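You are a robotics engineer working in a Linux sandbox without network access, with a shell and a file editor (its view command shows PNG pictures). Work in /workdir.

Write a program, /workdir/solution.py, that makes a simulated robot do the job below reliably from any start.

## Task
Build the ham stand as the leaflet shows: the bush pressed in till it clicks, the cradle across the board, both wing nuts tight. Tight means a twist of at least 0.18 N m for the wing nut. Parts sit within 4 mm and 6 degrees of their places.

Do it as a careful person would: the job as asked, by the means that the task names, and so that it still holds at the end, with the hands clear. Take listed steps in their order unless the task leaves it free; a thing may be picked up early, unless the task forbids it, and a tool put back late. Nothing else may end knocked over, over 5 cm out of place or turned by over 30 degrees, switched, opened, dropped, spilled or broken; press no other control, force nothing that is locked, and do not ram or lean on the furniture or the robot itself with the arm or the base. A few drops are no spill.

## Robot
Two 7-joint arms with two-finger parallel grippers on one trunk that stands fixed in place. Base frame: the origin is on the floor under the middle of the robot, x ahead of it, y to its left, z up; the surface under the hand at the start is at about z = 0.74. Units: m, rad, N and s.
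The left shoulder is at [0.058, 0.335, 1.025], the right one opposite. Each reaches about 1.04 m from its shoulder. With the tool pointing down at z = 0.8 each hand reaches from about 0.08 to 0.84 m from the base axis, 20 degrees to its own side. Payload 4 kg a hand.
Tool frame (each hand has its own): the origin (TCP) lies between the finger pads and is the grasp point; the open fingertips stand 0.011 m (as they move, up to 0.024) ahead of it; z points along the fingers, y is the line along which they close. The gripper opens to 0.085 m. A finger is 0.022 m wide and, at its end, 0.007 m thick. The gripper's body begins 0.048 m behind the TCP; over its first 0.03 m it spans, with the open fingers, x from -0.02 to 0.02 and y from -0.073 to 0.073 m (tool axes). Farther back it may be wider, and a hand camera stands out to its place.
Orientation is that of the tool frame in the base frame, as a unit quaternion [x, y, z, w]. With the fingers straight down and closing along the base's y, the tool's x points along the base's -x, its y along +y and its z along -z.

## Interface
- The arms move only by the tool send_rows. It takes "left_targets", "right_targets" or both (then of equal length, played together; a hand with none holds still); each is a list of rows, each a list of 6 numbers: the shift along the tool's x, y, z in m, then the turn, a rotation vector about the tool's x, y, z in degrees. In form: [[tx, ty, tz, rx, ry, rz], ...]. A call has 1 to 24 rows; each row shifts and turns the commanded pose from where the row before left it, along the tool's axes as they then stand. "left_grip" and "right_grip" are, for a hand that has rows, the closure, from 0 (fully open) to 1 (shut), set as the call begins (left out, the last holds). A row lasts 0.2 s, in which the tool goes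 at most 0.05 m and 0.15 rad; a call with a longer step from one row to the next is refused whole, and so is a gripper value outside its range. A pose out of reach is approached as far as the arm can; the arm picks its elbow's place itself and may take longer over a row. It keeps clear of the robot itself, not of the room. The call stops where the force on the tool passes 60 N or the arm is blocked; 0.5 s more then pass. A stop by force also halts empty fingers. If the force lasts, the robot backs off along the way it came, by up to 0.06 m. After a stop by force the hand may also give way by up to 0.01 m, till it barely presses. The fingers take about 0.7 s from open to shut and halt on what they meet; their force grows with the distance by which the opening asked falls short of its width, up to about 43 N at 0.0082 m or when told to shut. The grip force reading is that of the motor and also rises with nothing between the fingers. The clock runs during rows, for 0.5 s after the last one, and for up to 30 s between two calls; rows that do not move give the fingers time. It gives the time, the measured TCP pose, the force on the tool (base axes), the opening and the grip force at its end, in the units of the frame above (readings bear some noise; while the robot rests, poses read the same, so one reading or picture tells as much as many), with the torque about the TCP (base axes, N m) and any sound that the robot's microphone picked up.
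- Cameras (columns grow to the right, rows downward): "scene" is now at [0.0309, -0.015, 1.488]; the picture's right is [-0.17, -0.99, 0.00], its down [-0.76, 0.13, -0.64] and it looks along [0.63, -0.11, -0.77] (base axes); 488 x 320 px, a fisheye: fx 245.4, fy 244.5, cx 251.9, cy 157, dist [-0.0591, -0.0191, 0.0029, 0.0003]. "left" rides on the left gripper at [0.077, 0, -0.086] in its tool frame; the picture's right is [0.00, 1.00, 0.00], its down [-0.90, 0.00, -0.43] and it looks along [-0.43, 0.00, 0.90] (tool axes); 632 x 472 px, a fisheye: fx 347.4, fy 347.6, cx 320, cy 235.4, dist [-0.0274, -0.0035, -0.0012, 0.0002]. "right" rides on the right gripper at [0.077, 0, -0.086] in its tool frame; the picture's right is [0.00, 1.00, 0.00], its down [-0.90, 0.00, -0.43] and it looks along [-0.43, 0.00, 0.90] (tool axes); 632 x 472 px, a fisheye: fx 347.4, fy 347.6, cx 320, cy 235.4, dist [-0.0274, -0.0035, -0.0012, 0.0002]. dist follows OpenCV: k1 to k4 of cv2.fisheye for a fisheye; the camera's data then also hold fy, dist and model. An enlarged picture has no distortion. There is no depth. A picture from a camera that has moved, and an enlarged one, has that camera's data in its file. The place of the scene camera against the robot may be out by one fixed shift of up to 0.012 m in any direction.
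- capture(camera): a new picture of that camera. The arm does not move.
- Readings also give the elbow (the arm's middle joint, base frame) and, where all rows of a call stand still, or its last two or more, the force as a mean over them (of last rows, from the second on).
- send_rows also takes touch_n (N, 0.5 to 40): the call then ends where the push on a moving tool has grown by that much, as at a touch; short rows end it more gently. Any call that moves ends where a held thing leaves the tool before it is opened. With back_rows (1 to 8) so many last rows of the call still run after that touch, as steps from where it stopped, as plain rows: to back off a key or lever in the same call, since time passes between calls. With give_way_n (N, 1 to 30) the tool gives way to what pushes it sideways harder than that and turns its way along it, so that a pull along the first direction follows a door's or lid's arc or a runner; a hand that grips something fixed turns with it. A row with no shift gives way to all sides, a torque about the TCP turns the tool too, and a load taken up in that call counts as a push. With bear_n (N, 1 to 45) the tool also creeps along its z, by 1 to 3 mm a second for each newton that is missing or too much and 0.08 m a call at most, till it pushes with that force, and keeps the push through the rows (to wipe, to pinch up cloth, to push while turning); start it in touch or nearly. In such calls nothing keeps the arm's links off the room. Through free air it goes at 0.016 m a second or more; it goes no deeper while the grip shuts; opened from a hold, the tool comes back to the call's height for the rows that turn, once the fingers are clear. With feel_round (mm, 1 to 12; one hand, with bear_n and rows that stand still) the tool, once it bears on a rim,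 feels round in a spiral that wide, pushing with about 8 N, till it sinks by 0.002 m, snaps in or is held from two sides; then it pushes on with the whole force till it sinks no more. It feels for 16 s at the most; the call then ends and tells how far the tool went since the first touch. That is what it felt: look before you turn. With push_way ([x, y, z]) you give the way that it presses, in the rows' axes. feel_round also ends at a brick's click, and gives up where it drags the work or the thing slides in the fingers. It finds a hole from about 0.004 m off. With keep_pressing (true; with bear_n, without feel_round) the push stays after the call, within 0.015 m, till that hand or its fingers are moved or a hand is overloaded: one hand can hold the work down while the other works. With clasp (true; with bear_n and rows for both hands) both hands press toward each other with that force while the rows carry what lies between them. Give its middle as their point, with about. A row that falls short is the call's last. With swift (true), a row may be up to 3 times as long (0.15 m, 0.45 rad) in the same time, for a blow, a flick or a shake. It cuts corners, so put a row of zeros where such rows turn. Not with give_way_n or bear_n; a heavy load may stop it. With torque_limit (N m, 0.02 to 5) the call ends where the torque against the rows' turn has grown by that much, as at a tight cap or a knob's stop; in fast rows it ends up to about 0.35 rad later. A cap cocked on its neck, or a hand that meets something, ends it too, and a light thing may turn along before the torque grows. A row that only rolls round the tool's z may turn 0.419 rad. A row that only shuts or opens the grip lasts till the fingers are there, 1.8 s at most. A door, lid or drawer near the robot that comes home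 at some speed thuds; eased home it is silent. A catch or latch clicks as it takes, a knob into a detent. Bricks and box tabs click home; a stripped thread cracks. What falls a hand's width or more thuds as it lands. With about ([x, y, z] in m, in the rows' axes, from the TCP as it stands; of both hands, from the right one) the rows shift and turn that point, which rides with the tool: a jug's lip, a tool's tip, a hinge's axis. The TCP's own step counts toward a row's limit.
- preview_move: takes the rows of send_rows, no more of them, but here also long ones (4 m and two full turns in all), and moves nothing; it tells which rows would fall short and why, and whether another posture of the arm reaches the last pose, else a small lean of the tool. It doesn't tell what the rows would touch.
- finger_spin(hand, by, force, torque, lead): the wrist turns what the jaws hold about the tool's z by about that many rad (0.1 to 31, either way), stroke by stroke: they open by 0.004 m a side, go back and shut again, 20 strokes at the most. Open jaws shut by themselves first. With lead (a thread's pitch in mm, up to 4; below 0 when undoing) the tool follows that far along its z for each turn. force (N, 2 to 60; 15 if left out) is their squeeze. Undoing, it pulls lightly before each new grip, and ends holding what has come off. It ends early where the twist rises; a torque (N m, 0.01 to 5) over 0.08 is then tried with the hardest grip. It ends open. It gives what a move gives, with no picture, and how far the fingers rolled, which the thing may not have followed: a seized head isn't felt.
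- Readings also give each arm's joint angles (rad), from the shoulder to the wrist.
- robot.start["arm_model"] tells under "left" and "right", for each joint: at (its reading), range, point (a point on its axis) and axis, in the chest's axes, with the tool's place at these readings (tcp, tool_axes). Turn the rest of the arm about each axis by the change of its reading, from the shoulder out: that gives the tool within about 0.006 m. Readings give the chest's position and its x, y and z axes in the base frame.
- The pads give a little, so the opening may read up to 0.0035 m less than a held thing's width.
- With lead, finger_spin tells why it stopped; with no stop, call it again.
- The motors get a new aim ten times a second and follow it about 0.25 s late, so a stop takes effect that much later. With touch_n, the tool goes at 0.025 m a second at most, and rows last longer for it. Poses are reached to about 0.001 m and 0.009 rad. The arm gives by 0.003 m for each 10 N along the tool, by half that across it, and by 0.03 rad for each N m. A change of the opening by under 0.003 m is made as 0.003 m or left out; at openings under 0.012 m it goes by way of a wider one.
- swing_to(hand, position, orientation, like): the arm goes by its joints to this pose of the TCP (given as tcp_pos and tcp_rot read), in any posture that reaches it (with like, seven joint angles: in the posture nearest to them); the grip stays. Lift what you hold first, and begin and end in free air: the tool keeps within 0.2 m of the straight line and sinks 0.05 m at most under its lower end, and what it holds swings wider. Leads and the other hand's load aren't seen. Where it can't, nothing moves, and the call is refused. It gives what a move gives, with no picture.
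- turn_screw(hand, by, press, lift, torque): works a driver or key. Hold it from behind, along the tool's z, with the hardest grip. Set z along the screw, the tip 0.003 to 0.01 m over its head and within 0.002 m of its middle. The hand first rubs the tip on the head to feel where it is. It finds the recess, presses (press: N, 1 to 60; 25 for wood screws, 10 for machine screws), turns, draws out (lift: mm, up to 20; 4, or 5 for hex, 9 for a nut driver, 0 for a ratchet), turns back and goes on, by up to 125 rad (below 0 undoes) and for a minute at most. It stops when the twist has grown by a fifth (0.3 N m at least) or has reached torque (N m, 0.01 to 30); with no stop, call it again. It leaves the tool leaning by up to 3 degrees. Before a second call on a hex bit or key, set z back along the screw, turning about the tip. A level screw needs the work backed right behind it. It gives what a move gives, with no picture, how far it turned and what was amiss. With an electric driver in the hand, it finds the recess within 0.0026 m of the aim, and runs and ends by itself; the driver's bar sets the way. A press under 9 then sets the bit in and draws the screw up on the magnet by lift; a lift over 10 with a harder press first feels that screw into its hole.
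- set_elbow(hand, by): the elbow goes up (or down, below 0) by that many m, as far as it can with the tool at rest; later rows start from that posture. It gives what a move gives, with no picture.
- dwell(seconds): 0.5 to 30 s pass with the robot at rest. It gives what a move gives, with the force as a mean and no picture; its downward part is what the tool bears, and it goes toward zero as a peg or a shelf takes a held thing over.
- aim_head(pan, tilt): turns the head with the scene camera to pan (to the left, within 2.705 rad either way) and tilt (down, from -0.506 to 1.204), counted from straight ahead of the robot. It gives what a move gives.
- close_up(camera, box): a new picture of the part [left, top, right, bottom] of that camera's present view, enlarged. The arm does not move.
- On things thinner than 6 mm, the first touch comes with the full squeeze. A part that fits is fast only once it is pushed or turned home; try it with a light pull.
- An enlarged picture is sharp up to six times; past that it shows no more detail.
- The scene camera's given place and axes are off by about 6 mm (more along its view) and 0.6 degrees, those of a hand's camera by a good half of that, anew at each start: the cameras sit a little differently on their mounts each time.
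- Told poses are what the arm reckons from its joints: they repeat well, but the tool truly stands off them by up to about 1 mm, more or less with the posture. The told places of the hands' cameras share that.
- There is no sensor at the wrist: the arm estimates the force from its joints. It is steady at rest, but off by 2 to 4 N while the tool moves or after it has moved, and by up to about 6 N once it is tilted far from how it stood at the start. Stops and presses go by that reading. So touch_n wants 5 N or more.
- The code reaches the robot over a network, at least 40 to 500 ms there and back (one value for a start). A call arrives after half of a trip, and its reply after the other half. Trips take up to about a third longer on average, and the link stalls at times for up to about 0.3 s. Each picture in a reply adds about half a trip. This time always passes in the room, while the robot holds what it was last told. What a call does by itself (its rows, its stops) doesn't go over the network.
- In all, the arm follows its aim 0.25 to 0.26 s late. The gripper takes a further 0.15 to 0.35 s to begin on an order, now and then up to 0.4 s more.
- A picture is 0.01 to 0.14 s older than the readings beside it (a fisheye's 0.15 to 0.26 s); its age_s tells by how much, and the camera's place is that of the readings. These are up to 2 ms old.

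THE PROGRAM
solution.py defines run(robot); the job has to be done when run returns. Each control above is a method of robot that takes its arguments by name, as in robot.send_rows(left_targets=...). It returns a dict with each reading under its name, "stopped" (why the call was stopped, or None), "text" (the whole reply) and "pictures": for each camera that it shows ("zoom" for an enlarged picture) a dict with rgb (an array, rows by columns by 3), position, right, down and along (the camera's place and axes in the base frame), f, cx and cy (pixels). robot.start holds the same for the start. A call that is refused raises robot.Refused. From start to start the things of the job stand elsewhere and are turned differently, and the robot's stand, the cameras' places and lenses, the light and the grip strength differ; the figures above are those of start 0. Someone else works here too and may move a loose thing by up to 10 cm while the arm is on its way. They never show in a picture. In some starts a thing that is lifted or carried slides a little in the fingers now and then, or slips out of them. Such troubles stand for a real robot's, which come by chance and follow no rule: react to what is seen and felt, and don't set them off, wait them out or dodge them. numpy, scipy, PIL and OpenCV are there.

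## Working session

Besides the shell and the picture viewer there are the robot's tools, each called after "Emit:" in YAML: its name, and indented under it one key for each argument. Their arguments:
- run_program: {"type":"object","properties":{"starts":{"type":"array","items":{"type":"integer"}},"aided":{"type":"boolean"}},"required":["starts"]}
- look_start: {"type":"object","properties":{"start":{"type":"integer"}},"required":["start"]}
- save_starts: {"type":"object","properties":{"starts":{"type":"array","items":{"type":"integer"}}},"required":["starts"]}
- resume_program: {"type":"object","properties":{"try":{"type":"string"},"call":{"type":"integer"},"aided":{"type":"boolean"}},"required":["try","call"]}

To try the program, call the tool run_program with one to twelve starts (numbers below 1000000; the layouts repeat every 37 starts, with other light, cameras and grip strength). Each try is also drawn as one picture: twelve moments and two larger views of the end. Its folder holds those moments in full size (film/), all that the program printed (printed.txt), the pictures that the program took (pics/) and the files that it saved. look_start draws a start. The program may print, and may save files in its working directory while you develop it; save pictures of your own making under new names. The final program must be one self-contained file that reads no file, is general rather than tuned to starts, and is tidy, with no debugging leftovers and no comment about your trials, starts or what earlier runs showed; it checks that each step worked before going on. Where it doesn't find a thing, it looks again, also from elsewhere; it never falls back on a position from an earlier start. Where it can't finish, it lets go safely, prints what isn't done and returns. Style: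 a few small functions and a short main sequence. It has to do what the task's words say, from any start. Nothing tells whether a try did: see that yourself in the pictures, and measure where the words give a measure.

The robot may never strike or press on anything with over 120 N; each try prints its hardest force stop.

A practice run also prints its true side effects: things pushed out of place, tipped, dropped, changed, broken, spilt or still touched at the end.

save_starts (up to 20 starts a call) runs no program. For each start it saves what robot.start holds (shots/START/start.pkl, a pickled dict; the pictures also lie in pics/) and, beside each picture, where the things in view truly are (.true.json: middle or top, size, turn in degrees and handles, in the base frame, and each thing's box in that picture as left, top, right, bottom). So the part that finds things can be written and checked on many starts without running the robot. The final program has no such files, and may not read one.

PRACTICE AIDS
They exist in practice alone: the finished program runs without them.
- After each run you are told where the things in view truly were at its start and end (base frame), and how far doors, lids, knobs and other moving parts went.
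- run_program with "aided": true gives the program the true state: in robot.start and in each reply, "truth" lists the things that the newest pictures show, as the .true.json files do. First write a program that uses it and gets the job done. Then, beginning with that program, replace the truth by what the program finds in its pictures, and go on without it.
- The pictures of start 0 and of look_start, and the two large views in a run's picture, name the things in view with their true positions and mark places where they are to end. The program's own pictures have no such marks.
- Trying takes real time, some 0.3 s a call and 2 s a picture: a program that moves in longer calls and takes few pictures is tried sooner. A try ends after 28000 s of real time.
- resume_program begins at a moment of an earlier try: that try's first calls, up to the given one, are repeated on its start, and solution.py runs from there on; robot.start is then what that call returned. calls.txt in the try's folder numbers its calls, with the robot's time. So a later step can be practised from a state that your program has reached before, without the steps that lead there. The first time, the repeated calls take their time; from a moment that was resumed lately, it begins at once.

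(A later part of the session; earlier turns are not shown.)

```bash
cd /workdir && cat > tools/s.sh <<'E'
#!/bin/bash
python3 /workdir/tools/sm.py "$@" | grep -v '^    \[' | sed 's/![0-9]* STOP send_rows stopped in row . (left hand): the held thing left the tool; the commanded pose is now the measu!/~/g; s/; the commanded pose is now the measu[a-z ]*//g'
E
chmod +x tools/s.sh; sed -i "s/        if not m: out.append('\\\\n   ' + l\[:150\]); continue/        if not m:\n            if not l.lstrip().startswith('['): out.append('\\\\n   ' + l[:150])\n            continue/" tools/sm.py; tools/s.sh 039; grep -a -h 'ground[?!.]' runs/039*/log.txt | head -24
```

```text
== 039_start13

 128/264s dish <r w56 seat c2 t0>0> v069:load0.89(0,0,-4|-1,-0,-0) p z1.36
 164/332s bush <r w30 seat c3 t0>0> p z1.6
 199/407s bush press15 press25 heard: snap'] press35
 208/434s cradle <r w22 seat c1 t0>0> P z-0.48
 245/498s upright <l w56 STOP c12 t0>90>
 269/562s upright <r w16 seat c3 t45>45> p z0.97
 310/643s upright <l w56 STOP c13 t15>75>
 333/703s upright <l w16 seat c3 t15>15> ~ !347 TROUBLE the upright slipped!
 373/794s upright <l w16 seat c4 t15>15> p z0.86
 413/873s brace <r w79 STOP c13 t30>60> arc
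 437/922s brace <l w12 seat c1 t0>0> p z-0.47
 477/1009s saddle <r w50 STOP c8 t0>0> !493 STOP swing_to stopped (right hand): the held thing left the tool! !493 TROUBLE the saddle slipped!
 517/1098s saddle <l w50 seat c3 t22>15> p z-0.66
 554/1177s sleeve <l w15 seat c3 t15>15> p z0.06
 597/1258s sleeve <l w15 seat c2 t0>0> p z-0.26
 636/1325s bar <r w22 STOP c11 t0>0>
 657/1369s bar <l w22 seat c3 t0>0> arc arc p z-0.4
 704/1466s wing nut <r w11 STOP c18 t0>0> !714 noway 0 0! !714 TROUBLE the right arm finds no free way!
 714/1491s wing nut <r w11 STOP c18 t13>30> arc arc v164:load0.95(2,-3,-7|-1,-1,1)
 735/1572s wing nut <r w37 seat c7 t0>90>
 744/1587s wing nut <l w37 seat c7 t0>90> arc p z-0.2
 784/1699s wing nutssssssssssssTT ~ gap0.68
 889/1936s wing nut <r w37 seat c4 t30>30> v198:load0.91(0,0,1|-0,-2,4) p z0.28
 926/2015s wing nutssssssssssssTT gap1.67 !1047 DONE []! | last 1047 2290  ['699', '568'] cpu 339
== 039_start14

 115/229s dish <r w56 seat c1 t0>0> p z1.13
 150/298s bush <r w30 seat c3 t0>0> p z1.39
 185/362s bush press15 heard: snap'] press25
 193/385s cradle <r w22 seat c1 t0>0> p z-0.51
 229/444s upright <l w56 seat c5 t0>90> p z0.83
 272/531s upright <l w56 STOP c12 t15>75>
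 296/592s upright <r w16 seat c3 t45>45> p z1.18
 338/676s brace <r w79 STOP c14 t30>60>
 362/727s brace <l w12 seat c2 t0>0> p z-0.31
 404/801s saddle <r w50 seat c4 t15>15> p z-0.18
 447/878s sleeve <l w15 seat c3 t15>15> p z-0.24
 487/955s sleeve <l w15 seat c1 t15>15> p z0.24
 525/1022s bar <r w22 seat c2 t15>15> P p z-0.36
 567/1096s wing nut <r w37 seat c4 t30>30> arc p z0.31
 606/1165s wing nutssssssTssssssTT gap0.99
 716/1402s wing nut <r w11 STOP c21 t17>0>
 738/1471s wing nut <r w37 seat c5 t0>90>
 747/1486s wing nut <r w37 seat c6 t0>90> arc p z0.7
 786/1587s wing nutssssssssssssTT ~ gap0.43 !906 DONE []! | last 906 1846  ['713', '489'] cpu 260
== 039_start15

 124/298s dish <r w56 seat c8 t30>30> p z1.72
 161/388s bush <r w30 seat c4 t15>15> p z1.72
 198/470s bush press15 heard: snap'] press25
 207/504s cradle <r w22 STOP c11 t60>60> arc
 229/559s cradle <r w22 seat c1 t15>15> !238 TROUBLE the cradle is not where it was!
 276/687s cradle <l w22 STOP c12 t45>45>
 297/746s cradle <r w22 seat c1 t15>15> p z-1.03
 339/826s upright <l w56 seat c4 t0>90> p z0.58
 379/920s upright <l w56 STOP c12 t0>90>
 400/979s upright <l w16 seat c3 t45>45> arc p z0.92
 442/1070s brace <l w58 seat c21 t15>90> arc p z0.29
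 480/1161s saddle <l w50 seat c6 t30>30> p z2.45
 521/1252s sleeve <l w15 seat c1 t15>15> p z0.55
 562/1338s sleeve <l w15 seat c1 t15>15> p z-0.04
 603/1434s bar <r w22 STOP c14 t0>0>
 624/1480s bar <l w22 seat c4 t15>15> p z0.3
 667/1565s wing nut <r w37 seat c7 t15>75>
 677/1588s wing nut <r w37 seat c6 t0>90> p z0.8
 714/1693s wing nutssssssssssssTT ~ gap1.79
 817/1957s wing nut <r w19 STOP c17 t0>0>
 840/2024s wing nut <r w37 seat c5 t0>90>
 848/2039s wing nut <l w37 seat c6 t0>90> arc p z0.28
 892/2163s wing nutsTssTsssssssssT ~T gap1.41
 1027/2488s dish <l w56 seat c2 t0>0> P z2.2 !1081 DONE []! | last 1081 2601  ['721', '586'] cpu 406
[424 898s] ground? 759.80
[425 900s] ground! 758.60 [ 0.8 -0.9  0. ]
[426 901s] ground. 759.80 [ 0.1 -0.2  0. ]
[669 1397s] ground? 763.70
[670 1399s] ground! 763.50 [0.9 0.1 0.6]
[671 1400s] ground. 764.70 [0.9 0.2 0.8]
[756 1643s] ground? 763.00
[757 1646s] ground! 761.70 [0.3 0.  1.7]
[758 1647s] ground. 762.60 [ 0.8 -0.6  1.1]
[757 1535s] ground? 761.70
[758 1537s] ground! 761.60 [-0.2  0.4  1.7]
[759 1538s] ground. 762.80 [-1.1  0.8  1.2]
[635 1504s] ground? 765.40
[636 1506s] ground! 765.40 [-2.8 -0.1  2.5]
[637 1507s] ground. 766.50 [-2.6  0.4  1.5]
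[686 1638s] ground? 766.80
[687 1641s] ground! 765.50 [ 1.4 -0.6  1. ]
[688 1642s] ground. 767.20 [ 1.5 -0.7 -0.3]
[829 2004s] ground? 770.10
[830 2006s] ground! 770.10 [ 0.2 -0.5  0.8]
[831 2008s] ground. 770.90 [0.5 0.  0. ]
[861 2094s] ground? 762.00
[862 2097s] ground! 761.50 [-0.8 -0.5  0.4]
[863 2098s] ground. 762.80 [-1.2 -0.6 -1.4]
```

```bash
cd /workdir && L=runs/039_start15/log.txt; grep -a '^\[\(22[0-9]\|23[0-9]\|2[4-7][0-9]\) ' $L | grep -v 'swing\|vantage' | cut -c1-170 | head -40; echo; grep -a '^\[\(101[0-9]\|102[0-9]\|103[0-9]\|107[0-9]\|108[0-9]\) ' $L | grep -v 'swing' | cut -c1-170; echo; grep -a 'stroke' $L | tail -17 | cut -c1-200 | sed 's/stopped in row/row/; s/(left hand): //' | cut -c1-60,150-200;  grep -a 'stroke' runs/039_start14/log.txt | sed -n 6,8p | cut -c1-260
```

```text
[222 547s] arc [-0.29  0.77 -0.61  1.52  2.34 -0.94 -1.22] [-1.4  -1.59 -2.64  0.05  0.19 -0.25] None
[225 552s] v104 load cradle match 0.96 moved [ 0.02  0.31 -2.43] [-0.73 -0.06  0.02] at [575.3  31.1 771.5] (np.float32(0.9608357), np.float32(71.22613)) (np.float32(0.95
[229 559s] STATE cradle ['721', '527'] cpu 165
[229 559s] plan cradle right 22 195 True 0.94 15.05 15.00
[238 576s] v105 measure cradle match 0.14 moved [ 7.32 -2.73  0.49] [ 0.25  0.05 -0.3 ] at [582.5  27.1 739. ]
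[238 576s] TROUBLE the cradle is not where it was
[247 597s] v106 measure cradle match 0.18 moved [-3.09  3.44  0.37] [0.25 0.06 5.68] at [572.1  33.3 738.8]
[251 611s] worth cradle 0.72015655 [566.8   53.51 747.6 ]
[253 621s] v107 measure cradle match 0.67 moved [ 1.05 -0.28 -8.77] [-3.71  0.6   1.39] at [568.8  53.  741.3]
[253 621s] v108 measure cradle match 0.14 moved [ 7.21  7.99 -0.55] [0.   0.   1.58] at [583.1 136.9 749.5]
[253 621s] cand cradle 0.6705485 0.8731448 [572.89  90.82 741.31]
[256 628s] v109 measure cradle match 0.59 moved [-0.41 -1.3   8.22] [-0.   -0.   -0.15] at [568.2  51.8 749.5]
[256 628s] v110 measure cradle match 0.20 moved [ -1.84 -15.29   8.23] [-0.   -0.    0.44] at [574.9 113.3 749.5]
[256 628s] ground 0.5851111 0.01 -1.46 False
[256 628s] worth cradle 0.662221 [568.12  53.55 746.43]
[258 634s] v111 measure cradle match 0.64 moved [-0.38 -1.65  0.43] [-3.79  0.58  0.35] at [568.   51.8 749.4]
[258 634s] v112 measure cradle match 0.19 moved [ 4.56 -0.7   0.55] [-0.    0.    2.78] at [579.9 128.4 749.5]
[258 634s] cand cradle 0.6392498 0.8195856 [572.27  89.54 749.41]
[258 634s] worth cradle 0.49987948 [566.25  50.61 770.51]
[261 642s] worth cradle 0.7986729 [566.56  51.01 753.2 ]
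[263 653s] v113 measure cradle match 0.73 moved [ 1.17 -0.63 -6.78] [ 1.96 -0.18  0.76] at [568.2  50.3 745.1]
[263 653s] v114 measure cradle match 0.25 moved [ -0.43 -13.17  -2.36] [ 0.   -0.    0.39] at [575.7 113.2 749.5]
[263 653s] cand cradle 0.7252646 0.9012959 [572.65  88.04 745.11]
[266 660s] v115 measure cradle match 0.59 moved [-0.19  0.74  4.35] [-0.    0.01  0.77] at [568.6  51.  749.5]
[266 660s] v116 measure cradle match 0.24 moved [ -1.62 -12.55   7.24] [ 0.   -0.   -0.11] at [575.5 113.2 752.4]
[266 660s] ground 0.59352624 -0.06 -1.53 False
[266 660s] worth cradle 0.74924326 [566.2   51.03 755.08]
[268 666s] v117 measure cradle match 0.68 moved [ -0.73   1.08 -13.08] [ 2.28 -0.15  1.4 ] at [566.4  52.  740.5]
[268 666s] v118 measure cradle match 0.19 moved [ 1.16  6.23 -4.04] [ 0.    0.   -5.42] at [581.  131.9 749.5]
[268 666s] cand cradle 0.6806409 0.87735605 [570.5   89.74 740.49]
[271 674s] v119 measure cradle match 0.63 moved [ 1.96 -0.98  9.36] [ 0.01 -0.    0.14] at [568.4  51.  749.8]
[271 674s] v120 measure cradle match 0.17 moved [3.01 3.7  9.  ] [ 0.   -0.   -3.98] at [580.2 130.8 749.5]
[271 674s] ground 0.63421386 0.33 -1.15 False
[271 674s] worth cradle 0.65028286 [567.23  52.67 775.91]
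[273 681s] v121 measure cradle match 0.73 moved [  0.83  -1.99 -24.7 ] [ 2.5  -0.45  0.74] at [568.5  50.6 749.5]
[273 681s] v122 measure cradle match 0.33 moved [ -1.14 -20.92 -24.69] [0.   0.   1.96] at [574.2 107.3 749.5]
[273 681s] cand cradle 0.7270217 0.8433612 [572.78  88.35 749.54]
[276 687s] v123 measure cradle match 0.66 moved [-0.31  0.37  0.38] [-0.    0.    0.33] at [568.5  50.9 749.9]
[276 687s] v124 measure cradle match 0.16 moved [-4.32  6.6   0.02] [-0.    0.   -5.06] at [576.  132.2 749.6]
[276 687s] ground 0.65791667 0.40 -1.08 False

[1011 2456s] v253 nut wing nut match 0.93 moved [-0.54 -1.4  -0.81] [  0.05   0.02 -11.39] at [679.8 253.5 971.1]
[1011 2456s] v254 bar bar match 1.00 moved [ 0.27 -0.86 -1.33] [0.32 0.67 0.81] at [724.8 252.6 969.7] 1.41
[1011 2456s] vantage left 6.31 [-0.19 -0.03  0.14] [-0.73 -0.13 -0.67]
[1020 2476s] v255 measure dish match 0.86 moved [ 3.97  2.19 -4.17] [-0.14 -0.69 -0.12] at [729.8 130.2 759.3]
[1020 2476s] v256 board board match 0.91 moved [-0.33  1.29  0.13] [-0.    0.08 -0.04] at [725.4 119.7 767.1]
[1020 2476s] vantage left 6.97 [-0.19  0.03  0.14] [-0.73  0.13 -0.67]
[1027 2488s] v257 measure cradle match 0.72 moved [-1.35 -2.41  0.87] [-0.78  0.05 -0.34] at [724.1  -5.3 759.7]
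[1027 2488s] v258 bearer bush match 0.94 moved [-0.92 -2.21  0.66] [-0.08 -0.03  0.01] at [724.2  -5.7 754.2]
[1027 2488s] span 0.00 [[-1.46 -0.33  1.19]]
[1027 2488s] STATE dish ['721', '586'] cpu 406
[1027 2488s] plan dish left 56 197 True 2.39 0.03 0.00
[1035 2505s] v259 measure dish match 0.90 moved [-3.99 -1.42  3.46] [-0.    0.03 -0.01] at [725.5 130.1 762.8]
[1038 2513s] gripped 56.20 56 [-0.21 -0.08  0.28  0.01 -0.01  0.25] [-0.5 -0.4  1.6]
[1072 2581s] v264 measure dish match 0.87 moved [ 0.66 -2.23 -0.  ] [ 1.16 -0.85  0.14] at [725.7 127.9 763. ]
[1072 2581s] v265 board board match 0.97 moved [-0.17 -2.16  0.77] [-0.02  0.02 -0.25] at [725.1 119.2 767.8]
[1072 2581s] vantage right 6.99 [ 0.   -0.2   0.14] [ 0.   -0.74 -0.67]
[1079 2594s] v266 measure cradle match 0.76 moved [ 0.87 -0.82  0.09] [-0.01 -0.   -0.43] at [725.   -6.7 759.7]
[1079 2594s] v267 bearer bush match 0.94 moved [ 0.62 -0.38 -0.01] [ 0.28  0.26 -0.01] at [724.8  -6.6 754.2]
[1079 2594s] span 0.00 [[-0.79 -0.77  1.18]]
[1081 2601s] DONE []

[808 1946s] stroke 57.65 94.66 row 5 the torque grew by the 
[906 2199s] stroke 49.69 121.84 None -0.23 21.60 [ 0.  -0.1 
[912 2213s] stroke -88.11 -26.78 row 8 the torque grew by th
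[920 2228s] stroke -56.41 121.95 None -0.37 21.60 [-0.1 -0.1
[926 2245s] stroke -89.62 122.20 None -0.18 21.60 [-1.5 -0.6
[932 2262s] stroke -93.16 52.26 row 16 the torque grew by th
[940 2275s] stroke 23.45 121.84 None -0.38 21.60 [-0.1  0.5 
[946 2293s] stroke -89.66 122.47 None -0.07 21.60 [-1.1 -1.7
[952 2310s] stroke -91.30 122.31 None -0.25 21.60 [-0.8 -0.3
[958 2329s] stroke -93.13 122.21 None -0.03 21.60 [-0.8 -0.3
[964 2345s] stroke -93.01 122.20 None -0.13 21.60 [-0.9 -0.8
[970 2363s] stroke -91.26 122.56 None -0.17 21.60 [-0.6 -0.6
[976 2379s] stroke -90.00 122.46 None -0.27 21.60 [-1.  -0.1
[982 2396s] stroke -91.42 122.30 None -0.14 21.60 [-1.1 -1. 
[988 2412s] stroke -90.12 122.46 None -0.24 21.60 [ 0.1 -1. 
[994 2429s] stroke -88.70 108.77 row 21 the torque grew by t
[1002 2445s] stroke -102.93 -58.42 row 6 the torque grew by 
[649 1268s] stroke -92.28 122.51 None -0.06 21.30 [-0.9 -0.6 -1. ]
[655 1279s] stroke -91.52 -77.61 stopped in row 3 (left hand): the torque grew by the amount asked; the commanded pose is now the measured one -0.27 20.70 [-0.9 -1.8  0. ]
[663 1294s] stroke -92.07 122.15 None -0.03 21.30 [ 1.1 -1.6  2.3]
```

```bash
cd /workdir && wc -l src/*.py && cat src/j_main.py src/z_run.py
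```

```text
  216 src/a_geom.py
  163 src/b_parts.py
  259 src/c_fit.py
   85 src/d_arm.py
  319 src/e_hand.py
  116 src/f_plan.py
   57 src/g_bench.py
  437 src/h_skills.py
  144 src/i_survey.py
   90 src/j_main.py
    7 src/z_run.py
 1893 total


# ---------------------------------------------------------------- the job

def take_stock(bench):
    """Tunes the hands' cameras and finds everything on the table."""
    for hand in bench.hands:
        hand.park(bench.relief(hand))
        hand.calibrate()
    find_furniture(bench)
    find_parts(bench, bench.parts + [bench.holder], [spot(tray.pose) for tray in bench.trays if tray.pose is not None])
    for part in (part for part in bench.parts if part.pose is not None):
        if part.kind is CRADLE and part.pose[2, 2] > 0.9 and bench.holder.pose is None:
            bench.holder.pose = part.pose @ shift(z=-MM)
        if part.kind in BATTENS and hover(part.kind, part.pose, bench.relief(part, *bench.hands))[0] > 4 * MM:
            bench.battens[part.kind].pose = shift(*part.middle[:2], TRAY_FLOOR) @ turn("z", heading(part.pose[:3, 0]))
    bench.stocked = True


def advance(bench, part):
    """Does the next thing that a part needs."""
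    if part.pose is None:
        find_parts(bench, [part], [spot(bench.board.pose)])
    if part.pose is None:
        raise Trouble(f"the {part.kind.name} is not to be seen")
    if part.seated:
        return (press_home if part.kind is BUSH else screw_down)(bench, part)
    move = next_move(bench, part)
    if not move:
        if bench.mishaps:
            sweep_out(bench, part)
        raise Trouble(f"no hand gets at the {part.kind.name}", part)
    if pick(bench, move):
        (seat_part if move.seats else set_down)(bench, move.hand, move.goal)
        move.thing.shunned.clear()


def let_go(bench):
    """Empties the hands and takes them up from the things."""
    for hand in bench.hands:
        thing, hand.load = hand.load, None
        if thing:
            bench.doubt(thing)
            hand.open(0)
            hand.load = thing if hand.width > EMPTY else None
        if hand.load:
            put_aside(bench, hand)
        if bench.relief(hand).room(hand.pose[None], hand.hull(), 10)[0] < 10 * MM:
            hand.glide(backed(hand.pose, STANDOFF), pace=15 * MM, touch_n=12)


def next_step(bench):
    """Clears up after a mishap, or else goes on with the first part that is not done."""
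    let_go(bench)
    if not bench.stocked:
        take_stock(bench)
    elif bench.doubts:
        find_again(bench, bench.doubts.pop(0))
    else:
        part = bench.undone[0]
        advance(bench, part)
        bench.mishaps *= not part.done
        if not bench.undone:
            bench.doubt(*(part for part in bench.parts if part.kind in (DISH, CRADLE)))


def stand_clear(bench):
    let_go(bench)
    for hand in bench.hands:
        hand.park(bench.relief(hand))


def attempt(step, bench):
    """Runs a step and gives whether it went well; notes the things that a mishap in it leaves in doubt."""
    try:
        step(bench)
        return True
    except (Trouble, bench.robot.Refused) as trouble:
        print(f"Setback: {trouble}.")
        trace("TROUBLE", trouble)
        bench.doubt(*getattr(trouble, "doubts", ()))
        bench.mishaps += 1
        return False


def build(bench):
    for _ in range(120):
        if (bench.undone or bench.doubts) and bench.mishaps < 12:
            attempt(next_step, bench)
    any(attempt(stand_clear, bench) for _ in range(3))


def run(robot):
    bench = Bench(robot)
    build(bench)
    undone = ", ".join(part.kind.name for part in bench.undone)
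    print(f"Not done: {undone}." if undone else "The ham stand is built.")
```

```bash
cd /workdir && cat src/h_skills.py
```

```text
# ---------------------------------------------------------------- looking closely

FROM_ABOVE = [(0, 0.3, 0), (12, 0.3, 0.4), (24, 0.3, 1.4), (36, 0.3, 3.2)]
FROM_ASIDE = [(55, 0.24, 0), (67, 0.24, 0.2), (45, 0.29, 0.8), (58, 0.3, 0.8), (70, 0.3, 1), (35, 0.34, 2)]


def vantage(bench, hands, points, stands):
    """Brings the handiest camera to a free view of some points; gives its hand, or None where none gets there.

    A stand is a tilt from straight above, a distance and how little it is liked.
    """
    relief, poses, dislikes, choices = bench.relief(*hands), [], [], []
    for (tilt, distance, dislike), bearing in product(stands, range(0, 360, 20)):
        eye = shift(*points.mean(0)) @ turn("z", bearing) @ turn("x", tilt) @ DOWN @ shift(z=-distance)
        blind = np.mean([hidden(thinned(points, 40), carry(eye, [side, 0, 0]), relief.blockers) for side in (-0.06, 0.06)])
        poses += [eye @ turn("z", roll) @ turn("y", 13) @ shift(*-spot(CAMERA)) for roll in range(0, 360, 30)]
        dislikes += [dislike + 12 * blind + bench.dice.uniform(0, 3 * bool(bench.mishaps))] * 12
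    poses = np.array(poses)
    hull = np.vstack([fingers(85).points[::4], BODY_SKIN])
    room = [relief.room(raised(poses @ shift(y=side), 10 * MM), hull, 20) for side in (-0.06, 0, 0.06)]
    dislikes = np.where(room[1] > 35 * MM, dislikes + 2 * np.sum(np.less(room, 20 * MM), 0), np.inf) + 4 * np.abs(poses[:, 2, 1])
    for hand in hands:
        angles, cost = hand.arm.postures(poses)
        cost = (cost + 0.4 * np.abs(angles - hand.angles).max(2)).min(1) + dislikes
        if len(hands) == 1:
            cost[((poses @ CAMERA)[:, 1, 3] - points[:, 1].mean()) * hand.side < 0.1] = np.inf
        choices += [(cost[i], hand, poses[i]) for i in np.argsort(cost)[:4] if np.isfinite(cost[i])]
    for cost, hand, T in sorted(choices, key=lambda choice: choice[0]):
        trace("vantage", hand.name, cost, spot(T @ CAMERA) - points.mean(0), T[:3, 0])
        if len(hands) > 1:
            bench.make_way(hand)
        hand.open(85)
        if hand.travel(T, bench.relief(hand)):
            return hand
    return None


def look(hand, points, relief, views=()):
    """Makes up a pair of pictures of some points, from either side of the hand's stand."""
    views, step = list(views), max(35 * MM, 0.25 * norm(spot(hand.stand @ hand.mount) - points.mean(0)))
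    first = 1 if carry(inv(hand.stand), spot(hand.pose))[1] > -step / 2 else -1
    for side, up in ((1, 10), (-1, 10), (1, 35), (-1, 35), (-0.7, 0), (0.7, 0), (0, 0), (0, 40)):
        T = hand.withdrawn(hand.stand @ shift(y=first * side * step), up * MM)
        apart = all(norm(spot(T @ hand.mount) - spot(view.pose)) > 0.68 * step for view in views)
        if len(views) < 2 and apart and hand.can_glide(hand.pose, T, relief, hand.angles, 6 * MM):
            hand.glide(T)
            views.append(hand.view(points, relief.blockers))
    return views or [hand.view(points, relief.blockers)]


def hover(kind, T, relief):
    """How far a part is over the ground under its foot, and over the highest thing under it."""
    points = carry(T, kind.solid.skin)
    gaps = points[:, 2] - relief.height(points)
    return np.percentile(gaps[points[:, 2] < points[:, 2].min() + 2 * MM], 70), np.percentile(gaps, 1)


def grounded(kind, T, views, relief):
    """A pose moved along the line of sight till the part stands on the ground, and till it rests on what is under it."""
    ray = carry(T, kind.solid.middle) - np.mean([spot(view.pose) for view in views], 0)
    return [shift(*-gap * ray / min(ray[2], -0.5 * norm(ray))) @ T for gap in np.clip(hover(kind, T, relief), -0.03, 0.03)]


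def measure(views, kind, guess, relief):
    """Fits a part that lies about there to some views: level on the ground, else level, else leaning in any way."""
    middle, level = carry(guess, kind.solid.middle), kind.levelled(guess)[0]
    low, high = grounded(kind, level, views, relief)
    leaning = [grounded(kind, shift(*middle) @ turn(turn("z", bearing)[:3, 0], lean) @ shift(*-middle) @ guess, views, relief)[1]
               for lean, bearing in product((11, 24), range(0, 360, 45))]
    ways = [([low], 3, (4, 4, 0.3), (0.05, 0.05, 4), 0, 0.97), ([level, high], 2, 4, (0.05, 0.05, 4), 0.04, 0.93),
            ([guess], 3, 4, 6, 0.19, 0.78), (leaning, 1, 3, 4, 0.2, 0.7)]
    best, lead = None, -1
    for starts, tries, mm, degrees, doubt, enough in ways:
        if lead < enough:
            found = max((fit(views, kind.solid, T, freedom(mm, degrees, pivot=T[:3, :3] @ kind.solid.middle), tries)
                         for T in starts), key=lambda found: found.evidence)
            if found.match - doubt > lead:
                best, lead = found, found.match - doubt
    level = kind.levelled(best.pose)[0]
    trace("measure", views, kind.solid, *best[:2], guess)
    return best._replace(pose=level) if kind is NUT and swivel(level, best.pose) < 10 else best


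def identify(views, kind, guess, relief):
    """Measures a part, in another way round than guessed where the views clearly speak for that."""
    first, *others = (measure(views, kind, pose, relief) for pose in kind.lookalikes(guess))
    return max([first] + [other for other in others if outweighs(other, first)], key=lambda found: found.evidence)


def outweighs(one, other):
    return one.evidence > other.evidence + 0.1 * abs(other.evidence) + 3


def examine(bench, hand, thing):
    """Measures from close by where a part is; gives the pictures."""
    views = look(hand, thing.points, bench.relief(hand))
    T, match, _ = identify(views, thing.kind, thing.pose, bench.relief(thing, *bench.hands))
    if match < SEEN:
        raise Trouble(f"the {thing.kind.name} is not where it was", thing)
    thing.pose = T
    return views


SEEN = 0.55


def find_load(hand, views, blur):
    """Finds a hand's load in some views, where it was gripped or where it has slid to."""
    kind, guess = hand.load.kind, hand.pose @ hand.in_hand
    askew = 7 if kind is NUT else 0.4
    gripped, slid = (fit(views, kind.solid, guess, freedom(np.hypot((mm, 0.3, mm), blur), degrees, hand.pose,
                                                           spot(hand.pose) - spot(guess)), tries)
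                     for mm, degrees, tries in ((1, (0.4, 1.2, 0.4), 3), (4, (askew, 8, askew), 6)))
    best = slid if outweighs(slid, gripped) else gripped
    trace("load", views, kind.solid, *best[:2], guess, gripped[1:], slid[1:])
    if best.match < SEEN:
        raise Trouble(f"the {kind.name} is not in the fingers as it was")
    return best.pose


def check_load(hand):
    """Measures with its own camera how the part sits in a hand."""
    points = hand.load.points
    hand.hold(find_load(hand, [hand.view(points[points[:, 2] < hand.pose[2, 3] + 20 * MM], widest=420)], 0.3))


# ---------------------------------------------------------------- taking and putting

def pick(bench, move):
    """Comes over a part, looks where it lies, grips and lifts it; gives whether the grip still suited."""
    hand, thing = move.hand, move.thing
    G, width = (column[move.grip] for column in thing.kind.grips[:2])
    thing.pose, T = move.source, move.source @ G
    thing.shunned.append((hand, T))
    bench.make_way(hand)
    hand.open(opening_for(width))
    hand.reach(backed(T, STANDOFF), bench.relief(hand), [T, raised(T, LIFT)])
    examine(bench, hand, thing)
    around, tools = bench.relief(hand, thing), np.array([raised(thing.pose @ G, lift * MM) for lift in (0, 0.5, 1, 1.5)])
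    tools = tools[np.isfinite(clearance(around, tools, width))]
    if not len(tools) or swivel(thing.pose, move.source) > 20:
        return False
    hand.reach(backed(tools[0], STANDOFF), bench.relief(hand), tools[:1])
    if not hand.glide(tools[0], pace=5 * MM, touch_n=9):
        raise Trouble(f"something is in the way to the {thing.kind.name}", thing)
    if around.room(tools[:1], fingers(width).points, 1)[0] < 1.5 * MM:
        feel_ground(hand)
    hand.open(0)
    trace("gripped", hand.width / MM, width, six(inv(thing.pose @ G) @ hand.pose), hand.force)
    if not max((width - 5) * MM, EMPTY) < hand.width < (width + 2) * MM:
        release(hand)
        raise Trouble(f"the fingers missed the {thing.kind.name}", thing)
    off = untwist(inv(hand.pose) @ thing.pose @ G) * [1, 0, 1, 0, 1, 0]
    hand.load, hand.in_hand, hand.origin = thing, twist(off) @ inv(G), thing.pose
    hand.go(raised(hand.pose, LIFT), pace=12 * MM)
    return True


def feel_ground(hand):
    """Brings the fingertips right down to the ground, for a part that hardly stands over it."""
    trace("ground?", hand.pose[2, 3] / MM)
    if not hand.glide(raised(hand.pose, -5 * MM), pace=0.8 * MM, touch_n=5):
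        trace("ground!", hand.pose[2, 3] / MM, hand.force)
        hand.glide(raised(hand.pose, MM))
    trace("ground.", hand.pose[2, 3] / MM, hand.force)


def release(hand):
    hand.load = None
    hand.open(opening_for(round(hand.width / MM) + 1))
    hand.go(backed(hand.pose, STANDOFF), pace=15 * MM)


def lower(hand, level, force, pace=2 * MM):
    """Lowers the load straight down to a level or till it is borne; gives how far over that level it stays."""
    hand.glide(raised(hand.pose, level - hand.load.pose[2, 3]), pace=pace, touch_n=force)
    return hand.load.pose[2, 3] - level


def set_down(bench, hand, pose):
    T = pose @ inv(hand.in_hand)
    hand.reach(raised(T, LIFT), bench.relief(hand), [T, backed(T, STANDOFF)])
    check_load(hand)
    hand.go(raised(pose @ inv(hand.in_hand), 4 * MM), pace=12 * MM)
    lower(hand, pose[2, 3] - 1.5 * MM, 6)
    release(hand)


def put_aside(bench, hand):
    """Puts a load on the table or back where it lay, feeling for the touch, however it may sit in the fingers."""
    kind, relief = hand.load.kind, bench.relief(*bench.hands)
    poses = np.array([stop @ twin for stop in stops_for(kind, bench.board, relief) for twin in kind.twins] + [hand.origin])
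    tools = poses @ inv(hand.in_hand)
    for i in [*np.argsort(tool_costs(hand, tools, round(hand.width / MM), relief))[:3], -1]:
        bench.make_way(hand)
        if hand.travel(raised(tools[i], LIFT), bench.relief(hand), [tools[i]]):
            lower(hand, poses[i, 2, 3] - 10 * MM, 6, 4 * MM)
            return release(hand)
    raise Trouble(f"there is nowhere to put the {kind.name}")


def sweep_out(bench, thing):
    """Pushes a part that no hand can grip towards open ground with the shut fingertips."""
    push = plan_push(bench, thing)
    if push:
        hand, first, last, way = push
        bench.make_way(hand)
        hand.open(0)
        hand.reach(backed(first, STANDOFF), bench.relief(hand), [first, last])
        if hand.glide(first, pace=5 * MM, touch_n=9):
            hand.glide(last, pace=3 * MM, touch_n=9)
            thing.pose = shift(*way) @ thing.pose
        trace("pushed", hand.name, way / MM, six(inv(last) @ hand.pose), angle(first[:3, 2], -UP))
        hand.go(backed(hand.pose, STANDOFF), pace=15 * MM)


# ---------------------------------------------------------------- fitting

def lower_part(kind):
    return kind.solid.points[kind.solid.points[:, 2] < 70 * MM]


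def find_seat(bench, thing, views):
    """Measures the board, or the parts that are to bear this one, and gives the seat's pose."""
    board = bench.board
    if not thing.bearers:
        tie = freedom((5, 5, 1.5), (0.05, 0.05, 1.5), pivot=board.pose[:3, :3] @ spot(thing.seat))
        T, match, _ = fit(views, BOARD.solid, board.pose, tie)
        trace("board", views, board.kind.solid, T, match, board.pose)
        if match < SEEN:
            raise Trouble("the board is not where it was", board)
        bench.shift_board(at([*spot(T)[:2], board.pose[2, 3]], levelled(T, STANDING)))
        return T @ thing.seat
    for bearer, mark in thing.bearers:
        tie = freedom((3, 3, 1.5), 0.7, pivot=bearer.pose[:3, :3] @ mark)
        T, match, _ = fit(views, bearer.kind.solid, bearer.pose, tie)
        trace("bearer", views, bearer.kind.solid, T, match, bearer.pose)
        if match < SEEN:
            raise Trouble(f"the {bearer.kind.name} is not where it was", bearer)
        bearer.pose = T
    seen = np.array([carry(bearer.pose, mark) for bearer, mark in thing.bearers])
    drawn = np.array([carry(board.pose @ bearer.seat, mark) for bearer, mark in thing.bearers])
    trace("span", norm(seen[-1] - seen[0]) / MM, (seen - drawn) / MM)
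    yaw = heading(seen[-1] - seen[0]) - heading(drawn[-1] - drawn[0])
    return shift(*seen.mean(0)) @ turn("z", yaw) @ shift(*-drawn.mean(0)) @ board.pose @ thing.seat


def sight(bench, hand):
    """Has the free hand measure the load and its seat in the same pictures; gives the seat's pose."""
    thing, eye = hand.load, bench.other(hand)
    seat, foot = bench.board.pose @ thing.seat, lower_part(thing.kind)
    points = np.vstack([carry(thing.pose, foot), carry(raised(seat, thing.kind.depth / 2), foot)])
    if not vantage(bench, [eye], points, FROM_ASIDE):
        raise Trouble(f"no camera gets to see the place of the {thing.kind.name}")
    views = look(eye, np.vstack([points, square(spot(seat), 35 * MM)]), bench.relief(eye))
    T = find_load(hand, views, 1.8)
    eye.drift = shift(*spot(hand.pose) - spot(T @ inv(hand.in_hand)))
    hand.hold(eye.drift @ T)
    for view in views:
        view.pose = eye.drift @ view.pose
    return find_seat(bench, thing, views)


def twice(step, bench, *arguments):
    """Runs a step that only looks, and once more, from elsewhere, if it fails."""
    try:
        return step(bench, *arguments)
    except Trouble as trouble:
        trace("TROUBLE", "once:", trouble)
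        bench.mishaps += 1
        return step(bench, *arguments)


def square(centre, half):
    return centre + np.array(list(product((-half, half), (-half, half), (0,))))


def poise(hand, pose):
    """Brings the load to a pose, and again from a little above while its foot is off to the side."""
    T = pose @ inv(hand.in_hand)
    hand.glide(raised(T, max(hand.pose[2, 3] - T[2, 3], 0) + 2 * MM), T, pace=5 * MM, touch_n=12)
    for _ in range(3):
        miss = spot(pose) - spot(hand.load.pose)
        trace("poise", six(inv(pose) @ hand.load.pose))
        if norm(miss[:2]) < 0.4 * MM or hand.reply["stopped"]:
            return
        T = shift(*0.6 * miss) @ hand.pose
        hand.go(raised(T, 3 * MM), T, pace=2 * MM)


def peck(hand, seat, tries):
    """Lowers the load into the mouth of its seat, each time where that most likely is after the misses so far."""
    spots = spot(seat) + np.array(list(product(np.arange(-2.4, 2.5, 0.15), np.arange(-2.4, 2.5, 0.15), [0]))) * MM
    likely = 1 / (1 + (norm(spots - spot(seat), axis=1) / (1.2 * MM)) ** 2)
    mouth = seat[2, 3] + hand.load.kind.depth
    for _ in range(tries):
        aim = spots[likely.argmax()]
        poise(hand, at(np.r_[aim[:2], mouth + 2.5 * MM], seat))
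        left = lower(hand, mouth - 7 * MM, 6)
        trace("peck", (aim - spot(seat)) / MM, six(inv(seat) @ hand.load.pose), hand.force, hand.reply["stopped"])
        if left < 3.5 * MM:
            return True
        likely *= 1 - 0.85 * np.exp(-(norm((spots - spot(hand.load.pose))[:, :2], axis=1) / (0.75 * MM)) ** 3)
        hand.go(raised(hand.pose, 5 * MM))
    return False


def insert(bench, hand, twin):
    """Brings the load down into its seat and gives the seat's pose."""
    kind = hand.load.kind
    for tries in (4, 10, 16):
        check_load(hand)
        seat = twice(sight, bench, hand) @ twin
        if peck(hand, seat, tries):
            if kind.depth > 15 * MM:
                lower(hand, seat[2, 3] + 4 * MM, 14, 5 * MM)
                trace("slide", six(inv(seat) @ hand.load.pose), hand.force, hand.reply["stopped"])
            lower(hand, seat[2, 3] - 3 * MM, 9)
            trace("down", six(inv(seat) @ hand.load.pose), hand.force, hand.reply["stopped"])
            return seat
        hand.go(raised(seat @ inv(hand.in_hand), kind.rise))
    raise Trouble(f"the {kind.name} does not go in")


def seat_part(bench, hand, pose):
    """Carries the load to its seat, lets it go there and has the other hand look whether it sits."""
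    thing, eye, T = hand.load, bench.other(hand), pose @ inv(hand.in_hand)
    hand.reach(raised(T, thing.kind.rise), bench.relief(hand), [T, backed(T, STANDOFF)])
    hand.heard = ""
    seat = insert(bench, hand, inv(bench.board.pose @ thing.seat) @ pose)
    bench.doubt(thing)
    release(hand)
    views = look(eye, carry(seat, thing.kind.solid.points), bench.relief(eye))
    T, match, _ = fit(views, thing.kind.solid, thing.pose, freedom((1.5, 1.5, 4), 1.5))
    trace("seated", views, thing.kind.solid, T, match, seat)
    if match < SEEN or not sits(thing.kind, T, seat):
        raise Trouble(f"the {thing.kind.name} is not in its seat")
    bench.doubts.remove(thing)
    thing.pose, thing.seated, thing.fast = T, True, thing.fast or thing.kind is BUSH and "snap" in hand.heard


def sits(kind, T, seat):
    """Whether a part is in a seat; the bush may still stand proud of it."""
    off = carry(T, kind.solid.middle) - carry(seat, kind.solid.middle)
    return norm(off[:2]) < 4 * MM and -(7 if kind is NUT else 4) * MM < off[2] < (8 if kind is BUSH else 4) * MM and min(
        kind.skew(T, seat @ seating) for seating in kind.seatings) < (16 if kind is NUT else 5)


# ---------------------------------------------------------------- making fast

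def press_home(bench, bush):
    """Presses on the bush with the shut fingertips, harder each time, till it snaps in."""
    hand, T = upright_over(bench, carry(bush.pose, [0, 0, BUSH.solid.high[2]]), 0)
    bench.make_way(hand)
    hand.open(0)
    hand.reach(raised(T, 12 * MM), bench.relief(hand), [T])
    hand.heard = ""
    hand.glide(raised(T, -5 * MM), pace=2 * MM, touch_n=6)
    for force in (15, 25, 35, 45):
        if "snap" not in hand.heard:
            hand.send(np.zeros((10, 6)), bear_n=force, push_way=(-hand.pose[2, :3]).tolist())
            trace("press", force, spot(hand.pose) / MM, hand.force, hand.reply["stopped"])
    hand.glide(raised(hand.pose, STANDOFF))
    if "snap" not in hand.heard:
        raise Trouble("the bush does not click", bush)
    bush.pose, bush.fast = at([*spot(bush.pose)[:2], (bench.board.pose @ bush.seat)[2, 3]], bush.pose), True


def upright_over(bench, point, opening):
    """The hand and tool pose that bring the fingertips to a point most nearly from above, the wrist's roll midway."""
    choices = []
    for hand, tilt in product(bench.hands, range(0, 26, 3)):
        T = shift(*point) @ turn(np.cross(point - hand.arm.shoulder, UP), tilt) @ DOWN @ shift(z=-fingertip(opening * MM))
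        poses = np.array([T @ turn("z", roll) for roll in range(0, 360, 10)])
        angles, cost = hand.arm.postures(poses)
        cost = (np.maximum(cost, hand.arm.postures(backed(poses, LIFT))[1]) + 3 * np.abs(angles[..., 6])).min(1)
        choices.append((cost.min() + (tilt / 10) ** 2, hand, poses[cost.argmin()]))
    return min(choices, key=lambda choice: choice[0])[1:]


FORK, FORK_DEPTH, FORK_PLAY, STROKE, TWIST = 21, 8 * MM, 33, 122, 0.3


def rolled(A, B):
    """How far B is turned against A round A's z."""
    return heading((inv(A) @ B)[:3, 0])


def follow_nut(nut, views, mm, degrees):
    T, match, _ = fit(views, NUT.solid, nut.pose, freedom(mm, (0.3, 0.3, degrees)))
    trace("nut", views, NUT.solid, T, match, nut.pose)
    if match < SEEN:
        raise Trouble("the wing nut is not to be seen on its stud", nut)
    nut.pose = T


def stroke(hand, nut, midway):
    """Sets the jaws over a nut's wings like a fork and turns it on; gives whether its twist stopped them."""
    T = at(carry(nut.pose, FORK_DEPTH * UP) - fingertip(FORK * MM) * midway[:3, 2], midway)
    start = (rolled(T, nut.pose) + STROKE) % 180 - STROKE
    hand.roll(start - rolled(T, hand.pose), 20)
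    hand.go(backed(T, 18 * MM) @ turn("z", start), T @ turn("z", start), pace=9 * MM, touch_n=9)
    hand.roll(STROKE - start, 10.5, torque_limit=TWIST)
    stopped, end = hand.reply["stopped"], rolled(T, hand.pose)
    trace("stroke", start, end, stopped, hand.reply[hand.name + "_moment"] @ hand.pose[:3, 2], hand.width / MM, hand.force)
    for _ in range(2 if stopped else 0):
        hand.roll(end - 25 - rolled(T, hand.pose), 10)
    hand.stand = backed(at(spot(T), hand.pose), LIFT)
    hand.go(hand.stand)
    nut.pose = at(spot(nut.pose), turn("z", -max(end - start - FORK_PLAY - 10 * bool(stopped), 0)) @ nut.pose)
    return "torque" in str(stopped)


def screw_down(bench, nut):
    """Turns a nut till its twist stops two strokes running, and looks whether it is down on the bar."""
    hand, midway = upright_over(bench, carry(nut.pose, FORK_DEPTH * UP), FORK)
    bench.make_way(hand)
    hand.open(FORK)
    hand.reach(backed(midway, LIFT), bench.relief(hand), [midway @ turn("z", roll) for roll in np.linspace(-STROKE, STROKE, 11)])
    points, stops = square(carry(nut.pose, FORK_DEPTH * UP), 22 * MM), 0
    follow_nut(nut, look(hand, points, bench.relief(hand)), (4, 4, 2), 25)
    hand.go(hand.stand)
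    for _ in range(18):
        stops = stops + 1 if stroke(hand, nut, midway) else 0
        if stops == 2:
            break
        follow_nut(nut, [hand.view(points, bench.relief(hand).blockers)], (1.5, 1.5, 1), 12)
    views, bar = look(hand, points, bench.relief(hand)), next(part for part in bench.parts if part.kind is BAR)
    follow_nut(nut, views, 1.5, 12)
    T = fit(views, BAR.solid, bar.pose, freedom(2, 0.5)).pose
    gap = nut.pose[2, 3] - carry(T, BAR.solid.middle)[2] - 4 * MM
    trace("bar", views, BAR.solid, T, 1.0, bar.pose, gap / MM)
    if stops < 2 or gap > 2 * MM:
        raise Trouble("the wing nut is not tight")
    nut.fast = True
```

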